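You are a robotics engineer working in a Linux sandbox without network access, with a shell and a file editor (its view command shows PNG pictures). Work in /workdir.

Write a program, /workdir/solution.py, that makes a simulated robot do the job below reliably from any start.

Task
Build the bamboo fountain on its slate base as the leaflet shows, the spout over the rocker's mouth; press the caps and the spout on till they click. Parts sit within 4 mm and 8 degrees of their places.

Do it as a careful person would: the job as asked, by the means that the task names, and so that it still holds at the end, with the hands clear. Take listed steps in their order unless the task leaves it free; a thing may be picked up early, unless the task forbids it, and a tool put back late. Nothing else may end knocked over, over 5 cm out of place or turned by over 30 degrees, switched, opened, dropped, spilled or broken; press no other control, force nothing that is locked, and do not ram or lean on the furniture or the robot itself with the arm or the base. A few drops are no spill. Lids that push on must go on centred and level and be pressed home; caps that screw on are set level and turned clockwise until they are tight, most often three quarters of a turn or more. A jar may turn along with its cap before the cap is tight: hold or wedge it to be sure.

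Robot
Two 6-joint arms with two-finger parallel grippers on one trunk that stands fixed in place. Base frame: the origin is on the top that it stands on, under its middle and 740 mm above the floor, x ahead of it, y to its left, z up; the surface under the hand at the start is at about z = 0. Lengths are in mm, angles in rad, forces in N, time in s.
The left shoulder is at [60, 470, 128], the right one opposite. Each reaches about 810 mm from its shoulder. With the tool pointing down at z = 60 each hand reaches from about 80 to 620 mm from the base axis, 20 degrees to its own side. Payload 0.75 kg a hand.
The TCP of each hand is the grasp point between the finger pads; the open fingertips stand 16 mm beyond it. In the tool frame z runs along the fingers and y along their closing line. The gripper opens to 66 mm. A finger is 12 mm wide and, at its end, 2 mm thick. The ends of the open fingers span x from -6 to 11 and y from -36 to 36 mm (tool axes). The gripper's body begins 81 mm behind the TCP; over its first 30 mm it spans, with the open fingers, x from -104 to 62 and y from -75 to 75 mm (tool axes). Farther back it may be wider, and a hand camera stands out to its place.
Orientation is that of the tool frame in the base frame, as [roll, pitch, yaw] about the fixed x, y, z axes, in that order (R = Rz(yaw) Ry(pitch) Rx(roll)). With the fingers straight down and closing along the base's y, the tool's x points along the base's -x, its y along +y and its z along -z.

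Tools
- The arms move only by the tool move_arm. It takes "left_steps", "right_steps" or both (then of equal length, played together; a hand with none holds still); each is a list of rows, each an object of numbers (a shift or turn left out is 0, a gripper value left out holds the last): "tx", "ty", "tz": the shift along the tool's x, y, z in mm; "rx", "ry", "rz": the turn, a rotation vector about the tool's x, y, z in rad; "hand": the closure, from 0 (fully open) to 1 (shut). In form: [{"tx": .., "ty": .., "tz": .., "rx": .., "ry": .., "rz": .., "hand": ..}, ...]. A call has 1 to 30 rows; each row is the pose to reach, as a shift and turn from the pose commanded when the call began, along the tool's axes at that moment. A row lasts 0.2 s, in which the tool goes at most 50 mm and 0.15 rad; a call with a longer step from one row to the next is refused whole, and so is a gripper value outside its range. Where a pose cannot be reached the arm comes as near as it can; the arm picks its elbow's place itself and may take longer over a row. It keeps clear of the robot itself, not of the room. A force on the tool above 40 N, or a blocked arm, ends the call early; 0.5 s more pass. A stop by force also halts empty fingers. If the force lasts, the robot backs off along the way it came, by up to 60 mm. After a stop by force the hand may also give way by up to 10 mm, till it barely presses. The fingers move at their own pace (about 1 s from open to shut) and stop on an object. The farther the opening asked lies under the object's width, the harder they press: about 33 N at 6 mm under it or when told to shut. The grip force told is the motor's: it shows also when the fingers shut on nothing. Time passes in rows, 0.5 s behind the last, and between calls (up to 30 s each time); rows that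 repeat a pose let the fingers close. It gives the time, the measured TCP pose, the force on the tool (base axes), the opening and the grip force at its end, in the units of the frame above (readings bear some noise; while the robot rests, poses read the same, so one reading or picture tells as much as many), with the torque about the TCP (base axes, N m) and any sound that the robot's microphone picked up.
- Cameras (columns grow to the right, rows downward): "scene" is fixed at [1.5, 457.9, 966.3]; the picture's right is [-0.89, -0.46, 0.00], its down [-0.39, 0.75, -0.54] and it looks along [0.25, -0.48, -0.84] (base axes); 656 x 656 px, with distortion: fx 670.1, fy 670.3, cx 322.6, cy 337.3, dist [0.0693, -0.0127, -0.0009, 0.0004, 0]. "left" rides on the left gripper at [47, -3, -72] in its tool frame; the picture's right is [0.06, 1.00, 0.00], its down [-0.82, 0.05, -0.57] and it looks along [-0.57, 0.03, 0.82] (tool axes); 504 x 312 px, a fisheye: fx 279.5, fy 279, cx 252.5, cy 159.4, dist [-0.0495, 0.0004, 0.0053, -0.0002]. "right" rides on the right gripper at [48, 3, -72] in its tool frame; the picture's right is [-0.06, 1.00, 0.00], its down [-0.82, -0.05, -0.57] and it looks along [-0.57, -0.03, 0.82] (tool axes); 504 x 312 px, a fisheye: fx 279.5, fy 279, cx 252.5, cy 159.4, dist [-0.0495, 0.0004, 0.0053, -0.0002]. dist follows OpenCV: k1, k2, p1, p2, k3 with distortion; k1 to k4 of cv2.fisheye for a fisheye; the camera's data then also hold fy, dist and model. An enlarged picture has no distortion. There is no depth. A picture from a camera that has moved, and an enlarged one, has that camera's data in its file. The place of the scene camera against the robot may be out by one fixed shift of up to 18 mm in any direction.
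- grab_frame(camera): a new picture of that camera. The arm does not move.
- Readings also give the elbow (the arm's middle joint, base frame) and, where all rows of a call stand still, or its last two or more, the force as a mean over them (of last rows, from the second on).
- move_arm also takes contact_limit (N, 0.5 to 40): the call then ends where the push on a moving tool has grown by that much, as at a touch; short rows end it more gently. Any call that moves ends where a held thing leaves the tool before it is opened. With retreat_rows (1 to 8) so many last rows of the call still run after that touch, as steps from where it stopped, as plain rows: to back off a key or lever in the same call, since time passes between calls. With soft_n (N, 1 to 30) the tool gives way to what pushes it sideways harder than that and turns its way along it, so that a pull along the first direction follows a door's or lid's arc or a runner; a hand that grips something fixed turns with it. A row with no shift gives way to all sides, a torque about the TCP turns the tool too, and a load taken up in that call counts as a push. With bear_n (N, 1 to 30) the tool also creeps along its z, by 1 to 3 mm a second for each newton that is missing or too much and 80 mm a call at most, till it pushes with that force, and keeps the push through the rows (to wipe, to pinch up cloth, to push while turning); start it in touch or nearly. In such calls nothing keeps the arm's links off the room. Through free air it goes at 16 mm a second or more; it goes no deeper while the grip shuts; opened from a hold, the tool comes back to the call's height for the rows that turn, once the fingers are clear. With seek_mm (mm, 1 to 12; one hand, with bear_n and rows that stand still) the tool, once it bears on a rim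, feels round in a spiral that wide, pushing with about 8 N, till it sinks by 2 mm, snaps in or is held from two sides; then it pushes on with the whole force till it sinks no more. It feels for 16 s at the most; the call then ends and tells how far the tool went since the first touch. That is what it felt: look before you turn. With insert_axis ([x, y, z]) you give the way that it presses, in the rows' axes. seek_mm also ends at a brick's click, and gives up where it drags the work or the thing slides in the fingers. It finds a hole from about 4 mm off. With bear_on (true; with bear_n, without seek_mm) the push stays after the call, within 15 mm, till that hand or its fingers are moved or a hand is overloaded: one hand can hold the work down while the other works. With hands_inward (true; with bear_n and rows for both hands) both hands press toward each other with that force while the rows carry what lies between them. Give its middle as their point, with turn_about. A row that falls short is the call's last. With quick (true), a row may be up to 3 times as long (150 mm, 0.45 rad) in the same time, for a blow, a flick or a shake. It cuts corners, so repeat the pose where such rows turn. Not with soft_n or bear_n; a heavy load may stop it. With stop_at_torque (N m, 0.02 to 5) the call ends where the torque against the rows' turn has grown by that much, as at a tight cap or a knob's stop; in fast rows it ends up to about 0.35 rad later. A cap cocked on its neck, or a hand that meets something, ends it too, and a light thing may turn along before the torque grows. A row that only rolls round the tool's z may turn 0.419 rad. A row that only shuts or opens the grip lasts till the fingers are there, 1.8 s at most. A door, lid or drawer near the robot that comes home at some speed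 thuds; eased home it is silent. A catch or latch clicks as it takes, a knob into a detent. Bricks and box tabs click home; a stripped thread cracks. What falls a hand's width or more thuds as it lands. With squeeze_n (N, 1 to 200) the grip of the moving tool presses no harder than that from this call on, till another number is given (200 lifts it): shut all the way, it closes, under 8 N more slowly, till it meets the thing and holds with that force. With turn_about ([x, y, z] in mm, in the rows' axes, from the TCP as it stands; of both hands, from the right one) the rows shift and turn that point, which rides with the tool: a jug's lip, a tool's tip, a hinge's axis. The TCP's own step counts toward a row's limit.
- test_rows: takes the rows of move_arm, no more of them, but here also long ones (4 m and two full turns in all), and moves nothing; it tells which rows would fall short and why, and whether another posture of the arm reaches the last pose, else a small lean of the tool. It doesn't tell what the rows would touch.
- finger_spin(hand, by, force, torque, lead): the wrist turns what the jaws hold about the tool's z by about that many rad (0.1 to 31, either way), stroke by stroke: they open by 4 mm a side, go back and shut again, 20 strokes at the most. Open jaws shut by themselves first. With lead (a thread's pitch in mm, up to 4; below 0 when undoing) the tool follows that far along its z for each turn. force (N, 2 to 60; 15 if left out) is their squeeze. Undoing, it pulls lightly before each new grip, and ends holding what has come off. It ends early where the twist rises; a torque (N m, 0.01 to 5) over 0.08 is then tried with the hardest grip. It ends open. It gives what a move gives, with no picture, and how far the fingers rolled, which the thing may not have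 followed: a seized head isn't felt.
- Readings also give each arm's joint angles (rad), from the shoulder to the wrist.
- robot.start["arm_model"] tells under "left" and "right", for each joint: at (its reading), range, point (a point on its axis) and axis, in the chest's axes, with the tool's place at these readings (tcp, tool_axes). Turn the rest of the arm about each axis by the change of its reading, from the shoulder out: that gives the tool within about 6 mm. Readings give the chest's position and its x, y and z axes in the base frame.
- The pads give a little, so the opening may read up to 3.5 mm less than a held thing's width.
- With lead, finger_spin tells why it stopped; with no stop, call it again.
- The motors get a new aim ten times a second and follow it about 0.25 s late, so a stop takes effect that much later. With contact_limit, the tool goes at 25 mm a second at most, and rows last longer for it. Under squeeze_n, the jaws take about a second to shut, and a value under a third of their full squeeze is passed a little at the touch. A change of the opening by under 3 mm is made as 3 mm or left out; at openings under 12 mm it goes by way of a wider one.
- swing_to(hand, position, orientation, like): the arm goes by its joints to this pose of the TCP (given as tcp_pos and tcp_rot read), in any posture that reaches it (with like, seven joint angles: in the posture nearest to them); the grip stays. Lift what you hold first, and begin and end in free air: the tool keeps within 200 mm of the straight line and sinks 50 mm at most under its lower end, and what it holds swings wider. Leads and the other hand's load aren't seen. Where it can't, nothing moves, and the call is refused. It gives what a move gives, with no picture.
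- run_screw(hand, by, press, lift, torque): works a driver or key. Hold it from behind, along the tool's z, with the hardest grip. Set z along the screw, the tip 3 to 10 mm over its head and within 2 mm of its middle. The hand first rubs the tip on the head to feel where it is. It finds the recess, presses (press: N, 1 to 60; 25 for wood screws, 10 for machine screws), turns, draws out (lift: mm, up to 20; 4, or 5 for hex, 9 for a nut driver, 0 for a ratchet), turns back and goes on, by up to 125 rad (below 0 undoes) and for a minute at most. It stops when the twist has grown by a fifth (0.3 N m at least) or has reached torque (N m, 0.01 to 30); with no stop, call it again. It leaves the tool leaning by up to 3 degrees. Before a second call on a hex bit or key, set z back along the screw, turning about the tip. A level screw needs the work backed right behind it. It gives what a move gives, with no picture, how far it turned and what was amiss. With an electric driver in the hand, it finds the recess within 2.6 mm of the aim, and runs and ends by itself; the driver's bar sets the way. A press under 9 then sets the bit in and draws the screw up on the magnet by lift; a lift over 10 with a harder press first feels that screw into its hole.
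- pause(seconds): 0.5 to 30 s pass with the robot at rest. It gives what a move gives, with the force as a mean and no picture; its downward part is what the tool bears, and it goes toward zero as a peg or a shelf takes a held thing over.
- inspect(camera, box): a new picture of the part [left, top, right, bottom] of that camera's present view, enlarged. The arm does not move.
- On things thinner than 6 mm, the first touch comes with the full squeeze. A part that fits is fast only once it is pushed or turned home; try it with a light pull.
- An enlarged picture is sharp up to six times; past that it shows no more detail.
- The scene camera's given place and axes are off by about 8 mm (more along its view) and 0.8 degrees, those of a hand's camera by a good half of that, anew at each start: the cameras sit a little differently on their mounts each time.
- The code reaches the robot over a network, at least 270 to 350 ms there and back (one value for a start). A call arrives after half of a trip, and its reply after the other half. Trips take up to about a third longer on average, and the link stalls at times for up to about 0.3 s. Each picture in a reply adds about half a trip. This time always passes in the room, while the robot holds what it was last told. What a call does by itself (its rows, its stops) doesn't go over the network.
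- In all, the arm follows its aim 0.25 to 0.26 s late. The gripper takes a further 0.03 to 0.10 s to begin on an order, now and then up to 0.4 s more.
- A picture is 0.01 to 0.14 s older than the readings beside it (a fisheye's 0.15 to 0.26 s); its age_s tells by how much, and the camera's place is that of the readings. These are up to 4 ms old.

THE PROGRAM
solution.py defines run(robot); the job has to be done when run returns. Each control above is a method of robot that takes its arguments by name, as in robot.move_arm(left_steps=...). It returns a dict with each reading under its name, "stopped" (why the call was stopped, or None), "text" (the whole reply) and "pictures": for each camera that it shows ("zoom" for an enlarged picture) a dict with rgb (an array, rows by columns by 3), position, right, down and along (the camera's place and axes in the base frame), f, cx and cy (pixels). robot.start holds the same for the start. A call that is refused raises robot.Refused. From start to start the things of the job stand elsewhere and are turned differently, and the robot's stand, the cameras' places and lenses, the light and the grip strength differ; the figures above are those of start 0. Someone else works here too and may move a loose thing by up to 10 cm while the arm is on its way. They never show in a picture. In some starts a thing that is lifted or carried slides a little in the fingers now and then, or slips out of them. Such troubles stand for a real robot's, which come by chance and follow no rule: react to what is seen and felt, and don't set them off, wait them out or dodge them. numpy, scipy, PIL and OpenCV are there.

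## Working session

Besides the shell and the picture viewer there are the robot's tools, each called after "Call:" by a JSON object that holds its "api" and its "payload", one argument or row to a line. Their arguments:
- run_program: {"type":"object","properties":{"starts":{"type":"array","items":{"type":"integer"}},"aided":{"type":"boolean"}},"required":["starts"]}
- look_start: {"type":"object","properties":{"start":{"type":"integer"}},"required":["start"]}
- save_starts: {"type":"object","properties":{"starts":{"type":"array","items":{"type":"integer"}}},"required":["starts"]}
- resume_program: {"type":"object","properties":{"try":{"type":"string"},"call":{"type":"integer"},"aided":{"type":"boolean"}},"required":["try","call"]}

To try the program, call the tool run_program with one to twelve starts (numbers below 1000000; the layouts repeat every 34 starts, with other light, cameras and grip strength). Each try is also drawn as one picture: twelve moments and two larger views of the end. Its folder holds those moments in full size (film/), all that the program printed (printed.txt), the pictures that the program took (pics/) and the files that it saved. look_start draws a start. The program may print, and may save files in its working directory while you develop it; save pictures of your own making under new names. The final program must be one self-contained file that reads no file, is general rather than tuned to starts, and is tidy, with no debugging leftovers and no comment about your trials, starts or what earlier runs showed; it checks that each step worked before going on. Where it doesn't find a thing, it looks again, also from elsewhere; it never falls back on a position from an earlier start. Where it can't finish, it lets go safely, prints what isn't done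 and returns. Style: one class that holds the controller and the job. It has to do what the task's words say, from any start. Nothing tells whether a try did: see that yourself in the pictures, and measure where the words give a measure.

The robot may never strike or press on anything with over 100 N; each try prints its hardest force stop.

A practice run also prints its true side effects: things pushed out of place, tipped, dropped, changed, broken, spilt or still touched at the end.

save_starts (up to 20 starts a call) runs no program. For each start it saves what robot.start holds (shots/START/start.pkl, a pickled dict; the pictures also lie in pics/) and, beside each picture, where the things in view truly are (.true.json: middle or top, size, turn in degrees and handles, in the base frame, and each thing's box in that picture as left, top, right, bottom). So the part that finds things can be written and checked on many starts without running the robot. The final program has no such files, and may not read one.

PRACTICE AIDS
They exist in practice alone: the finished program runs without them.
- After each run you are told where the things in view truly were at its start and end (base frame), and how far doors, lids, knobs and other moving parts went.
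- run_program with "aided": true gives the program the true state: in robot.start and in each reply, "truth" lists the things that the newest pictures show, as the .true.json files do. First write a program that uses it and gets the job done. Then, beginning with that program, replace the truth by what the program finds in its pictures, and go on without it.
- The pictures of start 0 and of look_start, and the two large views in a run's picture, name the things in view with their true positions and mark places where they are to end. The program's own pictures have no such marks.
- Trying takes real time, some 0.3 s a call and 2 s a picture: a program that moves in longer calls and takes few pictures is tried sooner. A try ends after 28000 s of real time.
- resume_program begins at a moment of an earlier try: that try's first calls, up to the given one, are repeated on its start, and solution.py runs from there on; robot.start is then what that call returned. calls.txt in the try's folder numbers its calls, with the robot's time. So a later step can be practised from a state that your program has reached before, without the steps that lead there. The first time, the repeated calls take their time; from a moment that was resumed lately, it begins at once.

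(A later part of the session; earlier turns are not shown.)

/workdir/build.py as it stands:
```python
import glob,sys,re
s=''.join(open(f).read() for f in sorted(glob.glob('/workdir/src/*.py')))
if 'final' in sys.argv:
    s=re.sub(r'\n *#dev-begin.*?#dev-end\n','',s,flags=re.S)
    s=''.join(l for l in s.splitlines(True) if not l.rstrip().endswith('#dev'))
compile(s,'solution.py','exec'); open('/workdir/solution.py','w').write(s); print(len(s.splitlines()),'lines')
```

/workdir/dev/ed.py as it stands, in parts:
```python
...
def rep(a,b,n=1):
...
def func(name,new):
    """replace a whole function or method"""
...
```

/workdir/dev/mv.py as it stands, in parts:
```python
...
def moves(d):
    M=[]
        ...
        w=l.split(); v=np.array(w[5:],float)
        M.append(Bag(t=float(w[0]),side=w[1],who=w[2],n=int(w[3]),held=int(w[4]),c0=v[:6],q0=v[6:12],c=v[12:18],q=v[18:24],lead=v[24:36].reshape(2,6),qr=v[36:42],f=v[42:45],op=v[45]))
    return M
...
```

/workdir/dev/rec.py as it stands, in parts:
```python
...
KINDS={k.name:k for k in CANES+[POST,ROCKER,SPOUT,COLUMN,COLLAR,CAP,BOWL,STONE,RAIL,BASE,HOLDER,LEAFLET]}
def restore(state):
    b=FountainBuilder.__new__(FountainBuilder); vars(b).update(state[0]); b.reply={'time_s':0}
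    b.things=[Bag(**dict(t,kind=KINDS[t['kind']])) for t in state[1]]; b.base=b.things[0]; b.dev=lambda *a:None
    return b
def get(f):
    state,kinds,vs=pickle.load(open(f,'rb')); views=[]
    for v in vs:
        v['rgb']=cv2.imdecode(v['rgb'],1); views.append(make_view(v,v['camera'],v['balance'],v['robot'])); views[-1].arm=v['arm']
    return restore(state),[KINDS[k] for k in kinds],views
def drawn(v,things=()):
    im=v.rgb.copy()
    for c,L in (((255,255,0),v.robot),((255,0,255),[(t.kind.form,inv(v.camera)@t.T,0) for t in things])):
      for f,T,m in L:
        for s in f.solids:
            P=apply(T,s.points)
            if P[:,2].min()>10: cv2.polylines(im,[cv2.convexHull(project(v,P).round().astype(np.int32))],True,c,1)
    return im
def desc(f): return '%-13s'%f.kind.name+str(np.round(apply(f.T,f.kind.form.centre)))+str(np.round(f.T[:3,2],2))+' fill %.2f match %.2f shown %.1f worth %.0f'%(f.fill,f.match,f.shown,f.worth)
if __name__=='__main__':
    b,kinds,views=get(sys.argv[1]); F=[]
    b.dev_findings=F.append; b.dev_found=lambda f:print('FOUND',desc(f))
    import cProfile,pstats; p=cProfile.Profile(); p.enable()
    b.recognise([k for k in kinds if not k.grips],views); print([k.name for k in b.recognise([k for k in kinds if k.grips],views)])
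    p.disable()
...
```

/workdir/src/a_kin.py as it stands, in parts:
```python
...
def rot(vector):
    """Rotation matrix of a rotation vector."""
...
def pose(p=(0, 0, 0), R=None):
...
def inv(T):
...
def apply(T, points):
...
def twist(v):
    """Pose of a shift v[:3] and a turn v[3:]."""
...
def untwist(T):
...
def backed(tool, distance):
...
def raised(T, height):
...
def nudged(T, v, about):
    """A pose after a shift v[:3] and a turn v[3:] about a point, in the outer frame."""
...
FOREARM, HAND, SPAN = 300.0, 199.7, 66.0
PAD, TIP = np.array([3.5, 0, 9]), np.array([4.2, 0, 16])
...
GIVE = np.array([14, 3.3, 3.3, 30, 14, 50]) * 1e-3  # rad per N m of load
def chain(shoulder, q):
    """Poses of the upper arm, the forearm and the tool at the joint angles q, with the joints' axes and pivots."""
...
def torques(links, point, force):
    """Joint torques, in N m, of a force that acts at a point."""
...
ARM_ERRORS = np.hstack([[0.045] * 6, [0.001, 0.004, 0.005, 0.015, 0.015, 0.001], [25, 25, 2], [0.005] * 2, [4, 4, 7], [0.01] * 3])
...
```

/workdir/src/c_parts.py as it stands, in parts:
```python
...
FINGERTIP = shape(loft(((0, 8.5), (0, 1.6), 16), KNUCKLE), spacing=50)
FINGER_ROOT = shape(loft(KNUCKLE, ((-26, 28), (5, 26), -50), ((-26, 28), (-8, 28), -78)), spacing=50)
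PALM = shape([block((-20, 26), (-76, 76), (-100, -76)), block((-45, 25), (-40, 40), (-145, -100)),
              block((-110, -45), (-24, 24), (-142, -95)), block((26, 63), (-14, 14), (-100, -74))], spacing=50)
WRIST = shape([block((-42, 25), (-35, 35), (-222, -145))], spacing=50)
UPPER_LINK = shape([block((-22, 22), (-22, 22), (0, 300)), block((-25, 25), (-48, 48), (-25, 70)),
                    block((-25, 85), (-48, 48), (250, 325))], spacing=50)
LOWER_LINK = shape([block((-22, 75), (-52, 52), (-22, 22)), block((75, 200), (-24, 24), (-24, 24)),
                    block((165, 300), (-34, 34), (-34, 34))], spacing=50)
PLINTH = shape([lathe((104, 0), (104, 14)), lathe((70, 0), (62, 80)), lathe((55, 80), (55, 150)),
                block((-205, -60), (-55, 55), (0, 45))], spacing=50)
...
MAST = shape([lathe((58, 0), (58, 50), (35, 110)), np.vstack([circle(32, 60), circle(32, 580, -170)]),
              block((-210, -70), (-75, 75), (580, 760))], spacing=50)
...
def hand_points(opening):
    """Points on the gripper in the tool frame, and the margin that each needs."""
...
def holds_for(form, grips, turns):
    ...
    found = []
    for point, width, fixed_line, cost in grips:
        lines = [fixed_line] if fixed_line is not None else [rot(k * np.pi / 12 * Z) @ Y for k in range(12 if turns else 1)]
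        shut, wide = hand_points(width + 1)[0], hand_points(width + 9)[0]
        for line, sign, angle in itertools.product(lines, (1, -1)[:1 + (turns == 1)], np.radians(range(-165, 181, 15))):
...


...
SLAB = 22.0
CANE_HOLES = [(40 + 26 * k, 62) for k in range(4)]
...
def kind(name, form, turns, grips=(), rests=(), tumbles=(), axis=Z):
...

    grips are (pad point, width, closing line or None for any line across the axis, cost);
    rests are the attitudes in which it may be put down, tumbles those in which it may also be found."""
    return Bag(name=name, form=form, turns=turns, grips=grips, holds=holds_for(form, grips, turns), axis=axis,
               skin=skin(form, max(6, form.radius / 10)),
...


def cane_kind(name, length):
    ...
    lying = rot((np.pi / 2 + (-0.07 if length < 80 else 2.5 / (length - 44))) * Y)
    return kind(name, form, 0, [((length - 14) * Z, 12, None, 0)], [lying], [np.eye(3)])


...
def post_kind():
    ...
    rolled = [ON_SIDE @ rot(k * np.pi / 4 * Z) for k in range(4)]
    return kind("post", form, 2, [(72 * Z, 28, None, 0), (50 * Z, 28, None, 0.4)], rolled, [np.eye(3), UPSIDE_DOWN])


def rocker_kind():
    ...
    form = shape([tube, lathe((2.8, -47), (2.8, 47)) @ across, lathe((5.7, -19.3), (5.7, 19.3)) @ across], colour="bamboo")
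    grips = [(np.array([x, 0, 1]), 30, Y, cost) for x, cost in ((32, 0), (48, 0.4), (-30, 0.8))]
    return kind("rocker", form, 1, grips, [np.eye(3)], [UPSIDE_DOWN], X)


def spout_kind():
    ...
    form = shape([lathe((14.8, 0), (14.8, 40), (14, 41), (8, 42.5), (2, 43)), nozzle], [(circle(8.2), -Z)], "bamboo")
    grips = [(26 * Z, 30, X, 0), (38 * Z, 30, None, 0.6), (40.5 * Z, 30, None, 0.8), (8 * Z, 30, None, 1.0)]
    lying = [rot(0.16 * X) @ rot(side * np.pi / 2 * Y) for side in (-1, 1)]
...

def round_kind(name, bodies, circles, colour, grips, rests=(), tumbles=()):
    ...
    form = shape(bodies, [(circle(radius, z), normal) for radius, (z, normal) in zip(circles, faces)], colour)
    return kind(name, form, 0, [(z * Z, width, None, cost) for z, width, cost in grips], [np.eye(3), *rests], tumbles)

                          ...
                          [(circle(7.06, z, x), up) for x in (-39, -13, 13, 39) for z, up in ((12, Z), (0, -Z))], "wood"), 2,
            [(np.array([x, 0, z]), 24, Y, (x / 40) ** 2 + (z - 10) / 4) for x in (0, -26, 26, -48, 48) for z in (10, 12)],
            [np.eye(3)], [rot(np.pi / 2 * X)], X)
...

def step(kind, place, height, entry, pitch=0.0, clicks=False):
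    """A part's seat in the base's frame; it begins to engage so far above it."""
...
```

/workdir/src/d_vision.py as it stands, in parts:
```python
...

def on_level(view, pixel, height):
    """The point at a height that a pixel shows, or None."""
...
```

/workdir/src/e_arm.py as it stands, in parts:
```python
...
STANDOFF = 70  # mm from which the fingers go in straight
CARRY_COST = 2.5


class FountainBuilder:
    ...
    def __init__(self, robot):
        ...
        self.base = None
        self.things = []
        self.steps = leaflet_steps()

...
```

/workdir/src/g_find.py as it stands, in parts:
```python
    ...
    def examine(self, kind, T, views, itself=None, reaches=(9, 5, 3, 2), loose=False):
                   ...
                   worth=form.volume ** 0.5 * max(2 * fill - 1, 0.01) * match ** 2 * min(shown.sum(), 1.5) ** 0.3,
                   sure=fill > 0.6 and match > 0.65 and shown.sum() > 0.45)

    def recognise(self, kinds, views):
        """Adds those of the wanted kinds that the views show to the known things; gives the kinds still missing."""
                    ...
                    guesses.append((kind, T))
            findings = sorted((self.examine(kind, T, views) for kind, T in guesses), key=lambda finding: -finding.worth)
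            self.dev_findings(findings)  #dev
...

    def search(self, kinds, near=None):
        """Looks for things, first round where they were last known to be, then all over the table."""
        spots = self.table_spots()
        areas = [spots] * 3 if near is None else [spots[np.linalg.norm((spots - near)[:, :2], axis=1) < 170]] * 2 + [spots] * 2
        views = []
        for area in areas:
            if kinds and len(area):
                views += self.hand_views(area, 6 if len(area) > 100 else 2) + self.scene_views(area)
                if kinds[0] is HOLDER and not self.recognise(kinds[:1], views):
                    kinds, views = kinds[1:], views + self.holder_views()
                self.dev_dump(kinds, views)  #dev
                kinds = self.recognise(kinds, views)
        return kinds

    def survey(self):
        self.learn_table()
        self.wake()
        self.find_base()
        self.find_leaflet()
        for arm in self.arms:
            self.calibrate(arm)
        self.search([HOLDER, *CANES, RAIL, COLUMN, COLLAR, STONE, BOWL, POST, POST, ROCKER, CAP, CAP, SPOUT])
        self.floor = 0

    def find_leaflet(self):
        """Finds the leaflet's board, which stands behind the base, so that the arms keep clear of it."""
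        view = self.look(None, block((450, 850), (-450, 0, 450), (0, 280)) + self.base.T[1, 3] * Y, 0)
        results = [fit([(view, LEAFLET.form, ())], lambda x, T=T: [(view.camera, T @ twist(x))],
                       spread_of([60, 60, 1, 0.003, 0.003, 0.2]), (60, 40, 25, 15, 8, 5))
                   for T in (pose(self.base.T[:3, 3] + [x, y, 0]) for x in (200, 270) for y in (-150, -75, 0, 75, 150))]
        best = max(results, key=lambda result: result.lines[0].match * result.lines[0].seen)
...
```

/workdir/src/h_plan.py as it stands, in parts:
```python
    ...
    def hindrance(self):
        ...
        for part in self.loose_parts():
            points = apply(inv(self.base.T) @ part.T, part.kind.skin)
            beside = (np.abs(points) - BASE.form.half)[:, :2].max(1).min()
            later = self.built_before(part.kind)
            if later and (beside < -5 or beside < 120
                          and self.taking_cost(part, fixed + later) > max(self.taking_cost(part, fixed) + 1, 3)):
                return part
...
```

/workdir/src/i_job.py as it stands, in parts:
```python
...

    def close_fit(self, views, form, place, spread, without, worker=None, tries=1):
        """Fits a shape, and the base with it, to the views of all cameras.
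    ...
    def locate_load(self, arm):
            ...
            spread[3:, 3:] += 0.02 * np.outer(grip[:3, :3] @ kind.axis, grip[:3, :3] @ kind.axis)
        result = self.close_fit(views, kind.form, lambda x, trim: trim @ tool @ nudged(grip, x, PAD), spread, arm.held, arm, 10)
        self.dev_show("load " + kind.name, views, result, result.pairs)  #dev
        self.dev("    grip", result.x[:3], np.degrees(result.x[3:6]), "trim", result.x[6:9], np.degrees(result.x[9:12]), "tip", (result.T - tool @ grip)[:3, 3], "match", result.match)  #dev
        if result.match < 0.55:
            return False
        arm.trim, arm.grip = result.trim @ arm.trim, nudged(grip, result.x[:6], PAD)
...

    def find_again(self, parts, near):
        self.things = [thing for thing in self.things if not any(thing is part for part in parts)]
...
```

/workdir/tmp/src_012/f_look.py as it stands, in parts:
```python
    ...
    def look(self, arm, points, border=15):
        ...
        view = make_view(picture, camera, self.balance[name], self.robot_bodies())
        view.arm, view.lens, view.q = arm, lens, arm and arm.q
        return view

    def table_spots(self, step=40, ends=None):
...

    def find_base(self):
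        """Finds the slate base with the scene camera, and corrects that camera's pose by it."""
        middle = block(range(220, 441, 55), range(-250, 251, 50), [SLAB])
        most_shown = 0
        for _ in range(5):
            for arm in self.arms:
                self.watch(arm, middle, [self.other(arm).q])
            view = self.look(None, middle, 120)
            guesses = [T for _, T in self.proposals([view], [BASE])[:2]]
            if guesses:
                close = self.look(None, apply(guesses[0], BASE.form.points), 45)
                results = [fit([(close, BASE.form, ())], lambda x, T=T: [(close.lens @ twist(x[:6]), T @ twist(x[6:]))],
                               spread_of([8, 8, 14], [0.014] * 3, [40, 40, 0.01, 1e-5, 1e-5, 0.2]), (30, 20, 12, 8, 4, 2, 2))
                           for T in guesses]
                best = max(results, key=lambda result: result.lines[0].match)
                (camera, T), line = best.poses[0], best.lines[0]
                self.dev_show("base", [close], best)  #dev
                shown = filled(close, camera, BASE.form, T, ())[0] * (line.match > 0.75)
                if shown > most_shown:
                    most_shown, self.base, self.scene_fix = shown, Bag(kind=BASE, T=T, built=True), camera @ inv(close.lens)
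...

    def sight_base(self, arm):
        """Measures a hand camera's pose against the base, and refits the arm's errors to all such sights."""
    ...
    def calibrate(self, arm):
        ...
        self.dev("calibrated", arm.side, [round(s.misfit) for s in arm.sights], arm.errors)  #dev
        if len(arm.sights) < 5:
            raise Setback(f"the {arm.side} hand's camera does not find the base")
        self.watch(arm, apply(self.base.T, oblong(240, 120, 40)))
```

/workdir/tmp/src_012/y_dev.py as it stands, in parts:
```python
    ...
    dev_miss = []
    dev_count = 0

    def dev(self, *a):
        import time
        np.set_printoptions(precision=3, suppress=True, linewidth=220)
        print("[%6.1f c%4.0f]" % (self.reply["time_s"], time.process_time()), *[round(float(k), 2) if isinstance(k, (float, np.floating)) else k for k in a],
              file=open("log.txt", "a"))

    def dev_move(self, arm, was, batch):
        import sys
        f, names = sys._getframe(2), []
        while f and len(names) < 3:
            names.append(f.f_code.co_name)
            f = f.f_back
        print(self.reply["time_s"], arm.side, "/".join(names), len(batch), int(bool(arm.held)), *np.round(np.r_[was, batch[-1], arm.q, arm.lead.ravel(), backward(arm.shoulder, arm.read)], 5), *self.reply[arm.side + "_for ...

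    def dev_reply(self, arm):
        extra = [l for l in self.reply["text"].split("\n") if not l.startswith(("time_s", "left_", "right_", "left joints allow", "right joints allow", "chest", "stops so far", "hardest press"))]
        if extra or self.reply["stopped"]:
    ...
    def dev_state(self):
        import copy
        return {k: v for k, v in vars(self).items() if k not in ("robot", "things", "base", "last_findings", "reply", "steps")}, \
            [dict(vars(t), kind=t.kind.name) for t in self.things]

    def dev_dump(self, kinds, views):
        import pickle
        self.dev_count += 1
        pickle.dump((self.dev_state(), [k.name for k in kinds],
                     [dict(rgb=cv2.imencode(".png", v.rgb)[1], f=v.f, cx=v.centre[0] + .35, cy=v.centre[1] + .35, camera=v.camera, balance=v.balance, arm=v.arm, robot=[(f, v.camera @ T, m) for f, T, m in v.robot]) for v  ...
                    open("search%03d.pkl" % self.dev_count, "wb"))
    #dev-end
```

```bash
cd /workdir/dev && cat > e2.py <<'E'
from ed import *
rep("""    for point, width, fixed_line, cost in grips:
        lines = [fixed_line] if fixed_line is not None else [rot(k * np.pi / 12 * Z) @ Y for k in range(12 if turns else 1)]
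""","""    for point, width, lines, cost in grips:
""")
rep("grips are (pad point, width, closing line or None for any line across the axis, cost);","grips are (pad point, width, closing lines, cost);")
rep("turns=turns, grips=grips, holds","turns=turns, holds")
rep("12, None, 0)], [lying]","12, [Y], 0)], [lying]")
rep("""    return kind("post", form, 2, [(72 * Z, 28, None, 0), (50 * Z, 28, None, 0.4)], rolled,""","""    lines = circle(1, count=24)[:12]
    return kind("post", form, 2, [(72 * Z, 28, lines, 0), (50 * Z, 28, lines, 0.4)], rolled,""")
rep("30, Y, cost) for x, cost","30, [Y], cost) for x, cost")
rep("grips = [(26 * Z, 30, X, 0), (38 * Z, 30, None, 0.6), (40.5 * Z, 30, None, 0.8), (8 * Z, 30, None, 1.0)]",
    "lines = circle(1, count=8)[:4]\n    grips = [(26 * Z, 30, [X], 0), (38 * Z, 30, lines, 0.6), (40.5 * Z, 30, lines, 0.8), (8 * Z, 30, lines, 1.0)]")
rep("(z * Z, width, None, cost)","(z * Z, width, [Y], cost)")
rep("24, Y, (x / 40)","24, [Y], (x / 40)")

func("close_fit",'''
    def close_fit(self, views, form, place, spread, without, worker):
        """Fits a shape, and the base with it, to the views of all cameras.

        place(x, trim) is its pose for the six parameters x and a correction of the working hand's pose."""
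        self.dev_fit(views, form, place, spread, without, worker)  #dev
        about, middle = self.tool(worker)[:3, 3], place(np.zeros(6), np.eye(4))[:3, 3]
        aims = [apply(view.camera, np.linalg.norm(middle - view.camera[:3, 3]) * Z) for view in views]
        slack = [[0.5] * 3 + [0.0003] * 3 if view.arm is None else [2.0] * 3 + [0.004] * 3 for view in views]
        full_spread = spread_of(np.ones(6), [1.5] * 3, [0.005] * 3, *slack)
        full_spread[:6, :6] = spread

        def trim(x):
            return nudged(np.eye(4), x[6:12], about)

        def poses(x):
            cameras = [trim(x) @ view.camera if view.arm is worker else nudged(view.camera, v, aim)
                       for view, aim, v in zip(views, aims, x[12:].reshape(-1, 6))]
            T = place(x[:6], trim(x))
            return [(camera, T) for camera in cameras] + [(camera, self.base.T) for camera in cameras]

        def run(start, reaches):
            screens = self.standing(without, self.base) + [(form, poses(start)[0][1], reaches[0] / 2 + 1)]
            pairs = [(view, form, self.standing(without)) for view in views] + [(view, BASE.form, screens) for view in views]
            result = fit(pairs, poses, full_spread, reaches, start)
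            lines = result.lines[:len(views)]
            result.pairs = pairs  #dev
            result.T, result.trim = result.poses[0][1], trim(result.x)
            result.match = sum(line.match * line.seen for line in lines) / (sum(line.seen for line in lines) + 5)
            return result

        best = run(np.zeros(len(full_spread)), (4, 3, 2))
        for attempt in range(14):
            if best.match > 0.93 - 0.012 * attempt:
                break
            start = np.zeros(len(full_spread))
            start[:6] = self.random.multivariate_normal(np.zeros(6), spread) * np.minimum(attempt, np.repeat([1.5, 1 + attempt / 5], 3))
            best = max(best, run(start, (10, 6, 3.5, 2)), key=lambda result: result.match - 0.008 * result.strain)
        return run(best.x, (2, 1.5))
''')
func("locate",'''
    def locate(self, part, T, worker, seated=False, views=None):
        """Looks closely at a part that should rest at T; gives its pose, or None if it is not there."""
        kind, middle, axis = part.kind, apply(T, part.kind.form.centre), T[:3, :3] @ part.kind.axis
        points = apply(T, kind.form.points)
        views = views or self.close_views(np.vstack([points, oblong(70, 70, SLAB, *middle[:2])]) if seated else points, 22)
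        spread = spread_of([3, 3, 4], [0.06] * 3) if seated else spread_of([5, 5, 1], [0.04, 0.04, 0.1])
        if kind.turns and kind is not RAIL:
            spread[3:, 3:] += (0.2 if kind is POST and not seated else 0.05) * np.outer(axis, axis)
        result = self.close_fit(views, kind.form, lambda x, _: nudged(T, x, middle), spread, part, worker)
        shown, fill = np.array([filled(view, camera, kind.form, result.T, self.standing(part))
                                for view, (camera, _) in zip(views, result.poses)]).T
        self.dev_show("locate " + kind.name, views, result, result.pairs)  #dev
        self.dev("    moved", apply(result.T, kind.form.centre) - middle, np.degrees(result.x[3:6]), "trim", result.x[6:9], "fill", fill, "match", result.match)  #dev
        if not convincing(result.match, shown @ fill / (shown.sum() + 1e-9)):
            return None
        worker.trim = result.trim @ worker.trim
        return result.T
''')
rep("spread, arm.held, arm, 10)","spread, arm.held, arm)")
rep("        if result.match < 0.55:\n            return False","        if result.match < 0.62:\n            return False")
rep("sure=fill > 0.6 and match > 0.65 and shown.sum() > 0.45)","sure=convincing(match, fill) and shown.sum() > 0.45)")
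rep('''def on_level(view''','''def convincing(match, fill):
    """Whether enough of a shape's edges and colour show for it to be there."""
    return match > 0.62 and fill > 0.4 and match + fill > 1.25


def on_level(view''')
s=open('/workdir/src/i_job.py').read()
s=s[:s.index('    def find_again(')]+'''    def change_view(self, arm, T):
        """Moves an empty hand to some other place from which its camera sees a point."""
        arm.trim, target = np.eye(4), T[:3, 3]
        screens = self.standing() + self.arm_bodies(self.other(arm))
        choices = self.viewpoints(arm, target, (200, 400), (0.3, 1.1), 20)
        choices.sort(key=lambda q: hidden(circle(25, 25, count=4) + target, self.camera(arm, q)[:3, 3], screens).sum())
        self.go_to_any(arm, choices[:8])

    def forget(self, things):
        self.things = [thing for thing in self.things if not any(thing is other for other in things)]
        for step in self.steps:
            if any(step.part is thing for thing in things):
                step.part = None

    def find_again(self, things):
        self.dev("FIND AGAIN", [thing.kind.name for thing in things], things[0].T[:3, 3])  #dev
        self.forget(things)
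        self.search([thing.kind for thing in things], apply(things[0].T, things[0].kind.form.centre))

    def check_table(self):
        """Finds anew the things that the scene camera no longer shows at their places; tells if all were there."""
        things = [thing for thing in self.things if thing.kind is not LEAFLET]
        view = self.look(None, np.vstack([apply(thing.T, thing.kind.skin[::20]) for thing in things]), 20)
        for thing in things:
            if thing.kind.holds:
                shown, fill = filled(view, view.camera, thing.kind.form, thing.T, self.standing(thing))
                moved = shown > 0.6 and fill < 0.25
            else:
                finding = self.examine(thing.kind, thing.T, [view], thing)
                moved = finding.shown > 0.4 and not (finding.match > 0.55 and alike(thing.kind, finding.T, thing.T, 4, 0.03))
            if not moved:
                continue
            self.dev("NOTE moved", thing.kind.name)  #dev
            if thing is self.base:
                self.find_base()
            elif thing.built:
                self.review([step for step in self.steps if step.part is thing])
            else:
                self.find_again([thing] + [part for part in self.loose_parts() if thing.kind is HOLDER and beside(thing, part) < 0])
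            return False
        return True

    # ------------------------------------------------------------ handling parts

    def grip(self, arm, opening):
        self.play(arm, [arm.command], opening)

    def relax(self, arm):
        self.play(arm, [self.command_for(arm, arm.q)])

    def withdraw(self, arm, tool, pace):
        """Moves straight toward a pose, as far as the arm reaches."""
        self.follow(arm, self.line(arm, self.tool(arm), tool, 8)[0] or [arm.q], pace, free=False)

    def take(self, carry):
        """Grips a part and lifts it clear; tells False if it or another thing has been moved meanwhile."""
        arm, hold, part = carry.arm, carry.hold, carry.part
        self.travel(arm, self.posture(arm, backed(carry.start @ hold.tool, STANDOFF)), SPAN)
        T = self.locate(part, carry.start, arm, seated=beside(self.base, part) < 0)
        if T is not None:
            part.T = T
        if not self.check_table():
            return False
        if T is None:
            self.find_again([part])
        if T is None or not alike(part.kind, T, carry.start, 6, 0.17):
            return False
        tool = T @ hold.tool
        tool = raised(tool, max(0, 2 - apply(tool, hand_points(carry.take_opening)[0])[:, 2].min()))
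        self.slide(arm, backed(tool, 40), opening=carry.take_opening)
        self.settle(arm, backed(tool, 40), tolerance=2.5)
        self.slide(arm, backed(tool, 1), 12)
        self.settle(arm, tool, tolerance=1.2)
        grip = inv(self.tool(arm)) @ T
        self.grip(arm, 0)
        self.dev("  gripped", part.kind.name, arm.opening, "of", hold.width, self.reply[arm.side + "_finger_force"], self.dev_miss); self.dev_miss.clear()  #dev
        if not -5 < arm.opening - hold.width < 3:
            raise Setback(f"the fingers missed the {part.kind.name}")
        arm.held, arm.grip, arm.width = part, pose(-apply(grip @ hold.tool, PAD)[1] * Y) @ grip, arm.opening
        self.withdraw(arm, raised(self.tool(arm), 38), 12)
        self.check_load(arm)
        return True

    def check_load(self, arm):
        if arm.opening < arm.width - 6:
            raise Setback(f"the {arm.held.kind.name} slipped out of the fingers")

    def load_pose(self, arm):
        return self.tool(arm) @ arm.grip

    def tool_for(self, arm, T):
        """The tool pose that puts the held part at T."""
        return T @ inv(arm.grip)

    def watch_load(self, carry):
        """Sees how the part lies in the fingers, and checks that it can be set in like that."""
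        arm = carry.arm
        self.check_load(arm)
        if not self.locate_load(arm):
            self.change_view(self.other(arm), self.load_pose(arm))
            if not self.locate_load(arm):
                return
        tool = self.tool_for(arm, carry.end)
        slide = untwist(arm.grip @ carry.hold.tool)
        if np.linalg.norm(slide * np.repeat([1, 60], 3)) > 6:
            postures = [self.posture(arm, way) for way in (tool, raised(tool, carry.entry + 12), backed(tool, 40))]
            if any(q is None or self.gap(arm, q, carry.put_opening, self.obstacles()) < -2 for q in postures):
                raise Setback(f"the {arm.held.kind.name} has shifted in the fingers")

    def align(self, carry, T, tip, tolerance):
        """Brings the held part to a pose, most exactly at one of its points, by sight."""
        arm = carry.arm
        for _ in range(4):
            self.settle(arm, self.tool_for(arm, T), apply(arm.grip, tip), tolerance)
            self.watch_load(carry)
            miss = apply(self.load_pose(arm), tip) - apply(T, tip)
            self.dev("    align", miss, np.degrees(offset(arm.held.kind, self.load_pose(arm), T)[1]), self.dev_miss); self.dev_miss.clear()  #dev
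            if np.linalg.norm(miss * [1, 1, 0.3]) < 1.4 * tolerance and alike(arm.held.kind, self.load_pose(arm), T, 9, 0.04 * tolerance):
                break

    def lower(self, arm, goal, catches):
        """Lowers the held part straight down to its goal, feeling its way at the heights where it may catch."""
        height = self.load_pose(arm)[2, 3] - goal[2, 3]
        while height > -3:
            free = min([height - catch - 2 for catch in catches if height > catch - 6] + [height - 2, 18])
            height = max(height - max(free, 4), -3)
            q = self.posture(arm, self.tool_for(arm, raised(goal, height)))
            if q is None:
                raise Setback(f"the {arm.side} arm cannot reach")
            self.follow(arm, [q], 25, free=False)
            lag = self.load_pose(arm)[2, 3] - goal[2, 3] - height
            self.dev_miss.append((round(float(height), 1), *np.round(self.load_pose(arm)[:3, 3] - goal[:3, 3], 1).tolist(), arm.force[2]))  #dev
            if lag > 8.5 or lag > 4.5 and arm.force[2] > 10:
                break
        self.dev("    lower", self.dev_miss); self.dev_miss.clear()  #dev

    def let_go(self, arm, opening):
        """Opens the fingers and backs away along them."""
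        if arm.held:
            arm.held.T, arm.held = self.load_pose(arm), None
        self.grip(arm, opening)
        self.withdraw(arm, backed(self.tool(arm), STANDOFF), 16)
        self.grip(arm, SPAN)

    def put(self, carry):
        """Carries the held part over its goal and sets it in."""
        arm, goal, kind = carry.arm, carry.end, carry.part.kind
        tip, catches = np.zeros(3) if carry.entry else kind.form.centre, [carry.entry]
        if carry.final and kind is RAIL:
            tip, catches = apply(inv(goal) @ self.base.T, [*CANE_HOLES[0], goal[2, 3]]), [carry.entry - 18 * k for k in range(4)]
        if carry.final and kind is ROCKER:
            goal = goal @ pose(R=rot(-0.04 * Y))
        arm.trim, self.clicked = np.eye(4), False
        self.travel(arm, self.posture(arm, self.tool_for(arm, raised(goal, carry.entry + 22))))
        self.watch_load(carry)
        for _ in range(5):
            self.slide(arm, self.tool_for(arm, raised(goal, carry.entry + 12)))
            self.align(carry, raised(goal, carry.entry + 6), tip, 1.0 if carry.entry else 3.0)
            self.lower(arm, goal, catches)
            if carry.entry and self.load_pose(arm)[2, 3] - goal[2, 3] < min(catches) - 2.5:
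                self.locate_load(arm)
            height = self.load_pose(arm)[2, 3] - goal[2, 3]
            if not carry.entry or self.clicked or height < min(catches) - 3.5:
                if arm.force[2] > 6:
                    self.relax(arm)
                return self.let_go(arm, carry.put_opening)
            self.withdraw(arm, raised(self.tool(arm), carry.entry + 10 - height), 12)
        raise Setback(f"the {kind.name} does not go in")

    def push(self, arm, point):
        """Bears straight down at a point with growing force, till something clicks; then eases off."""
        top = self.tool(arm)
        for force in (9, 14, 19, 23, 27, 31, 34):
            sunk = top[2, 3] - self.tool(arm)[2, 3]
            q = self.posture(arm, raised(top, -sunk))
            if q is None or self.clicked or sunk > 14:
                break
            frames = chain(np.zeros(3), q + arm.errors[:6])
            load = torques(frames, apply(frames.tool @ inv(top), point), -force * Z)
            command = self.command_for(arm, q, np.tanh(load * GIVE / 0.01)) + GIVE * load
            self.play(arm, np.linspace(arm.command, command, 3)[1:])
            self.dev("    push", force, self.tool(arm)[:3, 3] - top[:3, 3], arm.force)  #dev
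        self.relax(arm)

    def press(self, part, step):
        """Presses a part that sits loosely on its place home with the shut fingertips."""
        top = apply(raised(self.goal_of(step), 1), part.kind.form.points[:, 2].max() * Z)
        top[2] = max(top[2], apply(part.T, part.kind.form.points)[:, 2].max())
        tools = np.array([pose(top, rot(k * np.pi / 8 * Z) @ rot((np.pi + lean) * Y)) @ pose(-TIP)
                          for k in range(16) for lean in (0, -0.15, 0.15, -0.3, 0.3)])
        choices = [(cost + 8 * (1 + tool[2, 2]) + np.linalg.norm(self.tool(arm)[:3, 3] - top) / 1500
                    + self.random.uniform(0, step.tries / 10), arm, tool)
                   for arm in self.arms for cost, tool in zip(self.reach_costs(arm, tools, 30), tools) if np.isfinite(cost)]
        for _, arm, tool in sorted(choices, key=lambda choice: choice[0]):
            if self.room_at(arm, raised(tool, -5), 0, 30, self.obstacles(part))[0] < 1:
                break
        else:
            raise Setback(f"no hand can press the {part.kind.name}")
        self.make_way(arm, [raised(tool, STANDOFF), tool], apply(part.T, part.kind.skin[::6]))
        self.travel(arm, self.posture(arm, raised(tool, 35)), 0)
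        self.grip(arm, 0)
        self.locate(part, part.T, arm, seated=True)
        self.slide(arm, raised(tool, 8))
        self.settle(arm, raised(tool, 6), TIP, 1.5)
        self.slide(arm, raised(tool, -3), 6, free=False)
        self.push(arm, top)
        self.withdraw(arm, raised(tool, 50), 12)
        self.grip(arm, SPAN)
        self.follow_up(part, self.goal_of(step), arm)

    def make_way(self, arm, tools, points):
        """Parks the other hand clear of an arm's coming tool poses, with its camera on some points."""
        busy = [arm.q] + [self.posture(arm, tool) for tool in tools]
        self.watch(self.other(arm), points, [q for q in busy if q is not None])

    def bring(self, carry):
        """Makes one carry, and looks at what came of it."""
        arm, part = carry.arm, carry.part
        tools = [T @ carry.hold.tool for T in (carry.start, carry.end)]
        self.make_way(arm, [*(backed(tool, STANDOFF) for tool in tools), *tools, raised(tools[1], carry.entry + 5)],
                      apply(raised(carry.end, carry.entry + 5), part.kind.skin[::6]))
        if arm.held or self.take(carry):
            self.put(carry)
            self.follow_up(part, carry.end, arm)

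    def follow_up(self, part, meant, worker):
        """Sees where a part has come to rest. If it seems to sit amiss, it is looked at from elsewhere too."""
        found, seated = [], beside(self.base, part) < 0
        for attempt, guess in enumerate((meant, part.T, meant) if seated else (meant,)):
            if attempt:
                self.change_view(worker, guess)
            T = self.locate(part, guess, worker, seated)
            if T is not None:
                found.append(T)
                self.dev("RESULT", part.kind.name, (inv(self.base.T) @ T)[:3, 3], np.array(offset(part.kind, T, meant)), self.clicked)  #dev
                if alike(part.kind, T, meant, *SEATED):
                    break
        if found:
            part.T = found[-1]
        else:
            self.find_again([part])

    # ------------------------------------------------------------ the job

    def advance(self, step):
        """Does the next thing that a step needs."""
        kind, goal = step.kind, self.goal_of(step)
        held = [arm.held for arm in self.arms if arm.held]
        parts = sorted((part for part in self.loose_parts() if part.kind is kind), key=lambda part: offset(kind, part.T, goal)[0])
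        if not held:
            if not parts:
                if self.search([kind]):
                    raise Setback(f"the {kind.name} was not found")
                return
            part = parts[0]
            if step.clicks and not self.clicked and alike(kind, part.T, raised(goal, 2.5), 4.5, SEATED[1]):
                return self.press(part, step)
            if alike(kind, part.T, goal, *(CLICKED_ON if self.clicked and kind is CAP else SEATED)) and self.clicked >= step.clicks:
                part.built, step.part, self.clicked = True, part, False
                return
            first = self.hindrance() or part
            near = [other for other in self.loose_parts() if other is not first and apart(other, first) < 70]
            held = [first, *sorted(near, key=lambda other: apart(other, first)), *parts[:1] * (first is not part)]
        carry = next(filter(None, (self.plan(part, step) for part in held)), None)
        if not carry:
            raise Setback(f"no hand can bring the {kind.name}")
        self.bring(carry)

    def recover(self):
        """Gets the hands clear after a setback, and looks for a part that has been lost."""
        for arm in self.arms:
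            part = arm.held
            if part:
                self.withdraw(arm, raised(self.tool(arm), 25), 12)
                self.grip(arm, 0)
                part.T = self.load_pose(arm)
                if arm.opening > arm.width - 6:
                    continue
            if part or self.tool(arm)[2, 3] < CRUISE_HEIGHT + 15:
                self.let_go(arm, min(max(arm.opening, arm.width if part else 0) + 15, SPAN))
            if part:
                self.find_again([part])

    def finish(self, step):
        """Works at a step till it is done; tells False if it has to give up."""
        upset = False
        while not step.part:
            if step.tries >= 16 or step.setbacks >= 6:
                return False
            step.tries += 1
            try:
                if upset:
                    self.recover()
                upset = False
                self.advance(step)
            except (Setback, self.robot.Refused) as setback:
                print(f"Setback: {setback}")
                self.dev("SETBACK", setback)  #dev
                step.setbacks, upset = step.setbacks + 1, True
        return True

    def review(self, steps):
        """Looks the parts of finished steps over, and reopens the steps whose parts are out of place."""
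        points = np.vstack([apply(self.goal_of(step), step.kind.skin[::25]) for step in steps])
        for arm in self.arms:
            self.watch(arm, points, [self.other(arm).q])
        views, amiss = self.close_views(points, 25), []
        for step in steps:
            T = self.locate(step.part, self.goal_of(step), self.arms[0], True, views)
            self.arms[0].trim = np.eye(4)
            if T is None or not alike(step.kind, T, self.goal_of(step), *SEATED):
                amiss.append(step)
        for step in amiss:
            part, goal = step.part, self.goal_of(step)
            self.dev("NOTE amiss", step.kind.name)  #dev
            self.follow_up(part, goal, min(self.arms, key=lambda arm: np.linalg.norm(arm.shoulder - goal[:3, 3])))
            if not alike(step.kind, part.T, goal, *(CLICKED_ON if step.kind is CAP else SEATED)):
                part.built, step.part = False, None

    def leave(self):
        """Sets down what a hand still holds, and takes both hands clear."""
        for arm in self.arms:
            try:
                if arm.held:
                    carry = self.plan(arm.held, Bag(kind=None, setbacks=0))
                    if carry:
                        self.put(carry)
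                    else:
                        self.lower(arm, raised(self.load_pose(arm), -self.load_pose(arm)[2, 3]), range(0, 400, 4))
                        self.let_go(arm, SPAN)
                self.recover()
                self.go_to_any(arm, self.viewpoints(arm, arm.shoulder * [5, 0.8, 0], (330, 450), (1.0, 1.5), 5))
            except (Setback, self.robot.Refused) as setback:
                print(f"Setback: {setback}")

    def build(self):
        try:
            self.survey()
            while (open_steps := [step for step in self.steps if not step.part]) and self.finish(open_steps[0]):
                if all(step.part for step in self.steps):
                    self.review(self.steps)
        except (Setback, self.robot.Refused) as setback:
            print(f"Setback: {setback}")
        self.leave()
        undone = [step.kind.name for step in self.steps if not step.part]
        print("Not in place: " + ", ".join(undone) if undone else "The fountain is built.")
        self.dev("END", undone)  #dev
'''
open('/workdir/src/i_job.py','w').write(s)
rep("CARRY_COST = 2.5\n","CARRY_COST = 2.5\nSEATED, CLICKED_ON = (3.5, 0.11), (6, 0.25)  # mm and rad by which a part in its place may seem to be off\n")
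rep('''def step(kind, place''','''def beside(board, part):
    """How far beside a board a part lies; less than zero if it is over it."""
    return (np.abs(apply(inv(board.T) @ part.T, part.kind.skin)) - board.kind.form.half)[:, :2].max(1).min()


def apart(part, other):
    return clearance(apply(part.T, part.kind.skin), 0, [(other.kind.form, other.T, 0)], 100)


def step(kind, place''')
rep('''            points = apply(inv(self.base.T) @ part.T, part.kind.skin)
            beside = (np.abs(points) - BASE.form.half)[:, :2].max(1).min()
            later = self.built_before(part.kind)
            if later and (beside < -5 or beside < 120
''','''            room, later = beside(self.base, part), self.built_before(part.kind)
            if later and (room < -5 or room < 120
''')
func("find_base",'''
    def find_base(self):
        """Finds the slate base with the scene camera. The first time, that camera's pose is corrected by it."""
        middle = block(range(220, 441, 55), range(-250, 251, 50), [SLAB])
        fountain = [thing for thing in self.things if thing.built]
        self.things = [thing for thing in self.things if not thing.built]
        spread = spread_of(np.array([8, 8, 14, 0.014, 0.014, 0.014]) / (100 if fountain else 1), [40, 40, 0.01, 1e-5, 1e-5, 0.2])
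        most_shown, found = 0, None
        try:
            for _ in range(5):
                for arm in self.arms:
                    self.watch(arm, middle, [self.other(arm).q])
                view = self.look(None, middle, 120)
                guesses = [T for _, T in self.proposals([view], [BASE])[:2]]
                if guesses:
                    close = self.look(None, apply(guesses[0], BASE.form.points), 45)
                    results = [fit([(close, BASE.form, ())], lambda x, T=T: [(close.camera @ twist(x[:6]), T @ twist(x[6:]))],
                                   spread, (30, 20, 12, 8, 4, 2, 2)) for T in guesses]
''') if 0 else 0
E
python e2.py && cd .. && python build.py
```

```text
2048 lines
```

```bash
cd /workdir/dev && cat > e3.py <<'E'
from ed import *
func("check_table",'''
    def check_table(self):
        """Finds anew the things that the scene camera no longer shows at their places; tells if all were there."""
        things = [thing for thing in self.things if thing.kind is not LEAFLET
                  and not any(other.kind is thing.kind and alike(thing.kind, thing.T, other.T, 4, 0.2) for other in self.suspects)]
        view = self.look(None, np.vstack([apply(thing.T, thing.kind.skin[::20]) for thing in [self.base, *things]]), 20)
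        for thing in things:
            if thing.kind.holds:
                shown, fill = filled(view, view.camera, thing.kind.form, thing.T, self.standing(thing))
                moved = shown > 0.6 and fill < 0.25
            else:
                finding = self.examine(thing.kind, thing.T, [view], thing)
                moved = finding.shown > 0.4 and not (finding.match > 0.55 and alike(thing.kind, finding.T, thing.T, 6, 0.04))
                self.dev("    board", thing.kind.name, finding.shown, finding.match, np.array(offset(thing.kind, finding.T, thing.T)))  #dev
            if not moved:
                continue
            self.dev("NOTE moved", thing.kind.name)  #dev
            self.suspects.append(Bag(kind=thing.kind, T=thing.T))
            if thing is self.base:
                self.follow_base()
            elif thing.built:
                self.review([step for step in self.steps if step.part is thing])
            else:
                self.find_again([thing] + [part for part in self.loose_parts() if thing.kind is HOLDER and beside(thing, part) < 0])
            return False
        return True
''')
rep("        self.things = []\n        self.steps","        self.things, self.suspects = [], []\n        self.steps")
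rep('''    def sight_base(self, arm):''','''    def follow_base(self):
        """Sees whether the base has been moved, and if so where to."""
        T = self.base.T
        for arm in self.arms:
            self.watch(arm, apply(T, oblong(240, 120, SLAB)), [self.other(arm).q])
        view = self.look(None, apply(T, BASE.form.points), 110)
        spread = spread_of([50, 50, 0.01, 1e-5, 1e-5, 0.2])
        for attempt in range(80):
            result = fit([(view, BASE.form, ())], lambda x: [(view.camera, T @ twist(x))], spread, (30, 20, 12, 8, 4, 2, 2)[4 * (not attempt):],
                         self.random.multivariate_normal(np.zeros(6), spread) * (attempt > 0))
            if result.lines[0].match > 0.68:
                found = result.poses[0][1]
                self.dev("follow_base", attempt, result.lines[0].match, result.x)  #dev
                if alike(BASE, found, T, 2, 0.015):
                    break
                for thing in self.things:
                    if thing.built:
                        thing.T = found @ inv(T) @ thing.T
                return True
        return False

    def sight_base(self, arm):''')
func("survey",'''
    def survey(self):
        self.learn_table()
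        self.wake()
        self.find_base()
        self.find_leaflet()
        for arm in self.arms:
            self.calibrate(arm)
            if self.follow_base() or len(arm.sights) < 5:
                arm.sights, arm.errors, arm.spread = [], 0 * arm.errors, spread_of(ARM_ERRORS)
                self.calibrate(arm)
            if len(arm.sights) < 5:
                raise Setback(f"the {arm.side} hand's camera does not find the base")
        self.search([HOLDER] + [step.kind for step in self.steps])
        self.floor = 0
''')
rep('''        if len(arm.sights) < 5:
            raise Setback(f"the {arm.side} hand's camera does not find the base")
        self.watch(arm, apply(self.base.T, oblong(240, 120, 40)))
''','')
rep("findings = sorted((self.examine(kind, T, views) for kind, T in guesses)","findings = sorted((self.examine(kind, T, views, loose=loose) for kind, T in guesses)")
rep("def recognise(self, kinds, views):","def recognise(self, kinds, views, loose=False):")
func("search",'''
    def search(self, kinds, near=None):
        """Looks for things, first round where they were last known to be, then all over the table.

        In the last round they need not lie flat. Gives the kinds that were not found."""
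        spots = self.table_spots()
        areas = [spots] * 3 if near is None else [spots[np.linalg.norm((spots - near)[:, :2], axis=1) < 170]] * 2 + [spots] * 2
        views = []
        for number, area in enumerate(areas, 1):
            if kinds and len(area):
                views = views[-20:] + self.hand_views(area, 6 if len(area) > 100 else 2) + self.scene_views(area)
                if kinds[0] is HOLDER and not self.recognise(kinds[:1], views):
                    kinds, views = kinds[1:], views + self.holder_views()
                self.dev_dump(kinds, views)  #dev
                kinds = self.recognise(kinds, views, number == len(areas))
        return kinds
''')
rep("""        view.arm, view.lens, view.q = arm, lens, arm and arm.q
""","""        view.arm, view.lens, view.q = arm, lens, arm and arm.q
        view.number = self.dev_looks = self.dev_looks + 1  #dev
""")
rep("    dev_count = 0\n","""    dev_count = 0
    dev_looks = 0

    def dev_views(self, views):
        forms = [PLINTH, MAST, UPPER_LINK, LOWER_LINK, WRIST, PALM, FINGERTIP, FINGER_ROOT]
        return [dict(number=v.number, f=v.f, cx=v.centre[0] + .35, cy=v.centre[1] + .35, camera=v.camera, balance=v.balance, arm=v.arm,
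                     robot=[([f is g for g in forms].index(True), v.camera @ T, m) for f, T, m in v.robot]) for v in views]

    def dev_fit(self, views, form, place, spread, without, worker):
        import pickle, sys
        f = sys._getframe(2)
        arms = [(a.held, a.sights) for a in self.arms]
        held = [bool(a.held) for a in self.arms]
        for a in self.arms: a.held, a.sights = None, [0] * 11
        pickle.dump(dict(n=self.dev_count + 1, state=self.dev_state(), views=self.dev_views(views), who=f.f_code.co_name, held=held, T=f.f_locals.get("T"), seated=f.f_locals.get("seated"),
                         part=[t is without for t in self.things].index(True), worker=worker), open("fits.pkl", "ab"))
        for a, (h, s) in zip(self.arms, arms): a.held, a.sights = h, s
""")
rep('''("robot", "things", "base", "last_findings", "reply", "steps")''','''("robot", "things", "base", "last_findings", "reply", "steps", "suspects", "lenses")''')
func("dev_dump",'''
    def dev_dump(self, kinds, views):
        import pickle, resource
        self.dev_count += 1
        self.dev("search", self.dev_count, len(views), "views; MB", resource.getrusage(0).ru_maxrss // 1000)
        pickle.dump((self.dev_state(), [k.name for k in kinds], self.dev_views(views)), open("search%03d.pkl" % self.dev_count, "wb"))
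''')
E
python e3.py && cd .. && python build.py && tail -8 src/y_dev.py && cd dev && python - <<'E'
s=open('rec.py').read()
a=s.index('def restore'); b=s.index('def drawn')
s=s[:a]+'''def restore(state):
    b=FountainBuilder.__new__(FountainBuilder); vars(b).update(state[0]); b.reply={'time_s':0}
    b.things=[Bag(**dict(t,kind=KINDS[t['kind']])) for t in state[1]]; b.base=b.things[0]; b.dev=b.dev_fit=b.dev_show=b.dev_findings=b.dev_found=lambda *a:None
    b.steps=leaflet_steps(); b.suspects=[]
    return b
def mkviews(d,vs):
    pics=sorted(glob.glob(d+'/pics/*_zoom.png'),key=lambda p:int(os.path.basename(p).split('_')[0])); views=[]
    forms=[PLINTH, MAST, UPPER_LINK, LOWER_LINK, WRIST, PALM, FINGERTIP, FINGER_ROOT]
    for v in vs:
        v=dict(v)
        if 'number' in v: v['rgb']=cv2.imread(pics[v['number']-1])[:,:,::-1].copy(); v['robot']=[(forms[i],T,m) for i,T,m in v['robot']]
        else: v['rgb']=cv2.imdecode(v['rgb'],1)
        views.append(make_view(v,v['camera'],v['balance'],v['robot'])); views[-1].arm=v['arm']
    return views
def get(f):
    state,kinds,vs=pickle.load(open(f,'rb'))
    return restore(state),[KINDS[k] for k in kinds],mkviews(os.path.dirname(f),vs)
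def fits(d):
    f=open(d+'/fits.pkl','rb')
    while True:
        try: yield pickle.load(f)
        except EOFError: return
'''+s[b:].replace('k.grips','k.holds')
open('rec.py','w').write(s)
s=open('mv.py').read()
s=s.replace("lead=v[24:36].reshape(2,6),qr=v[36:42],f=v[42:45],op=v[45]","lead=v[24:-10],qr=v[-10:-4],f=v[-4:-1],op=v[-1]")
open('mv.py','w').write(s)
E
```

```text
2092 lines
            [dict(vars(t), kind=t.kind.name) for t in self.things]

    def dev_dump(self, kinds, views):
        import pickle, resource
        self.dev_count += 1
        self.dev("search", self.dev_count, len(views), "views; MB", resource.getrusage(0).ru_maxrss // 1000)
        pickle.dump((self.dev_state(), [k.name for k in kinds], self.dev_views(views)), open("search%03d.pkl" % self.dev_count, "wb"))
    #dev-end
```

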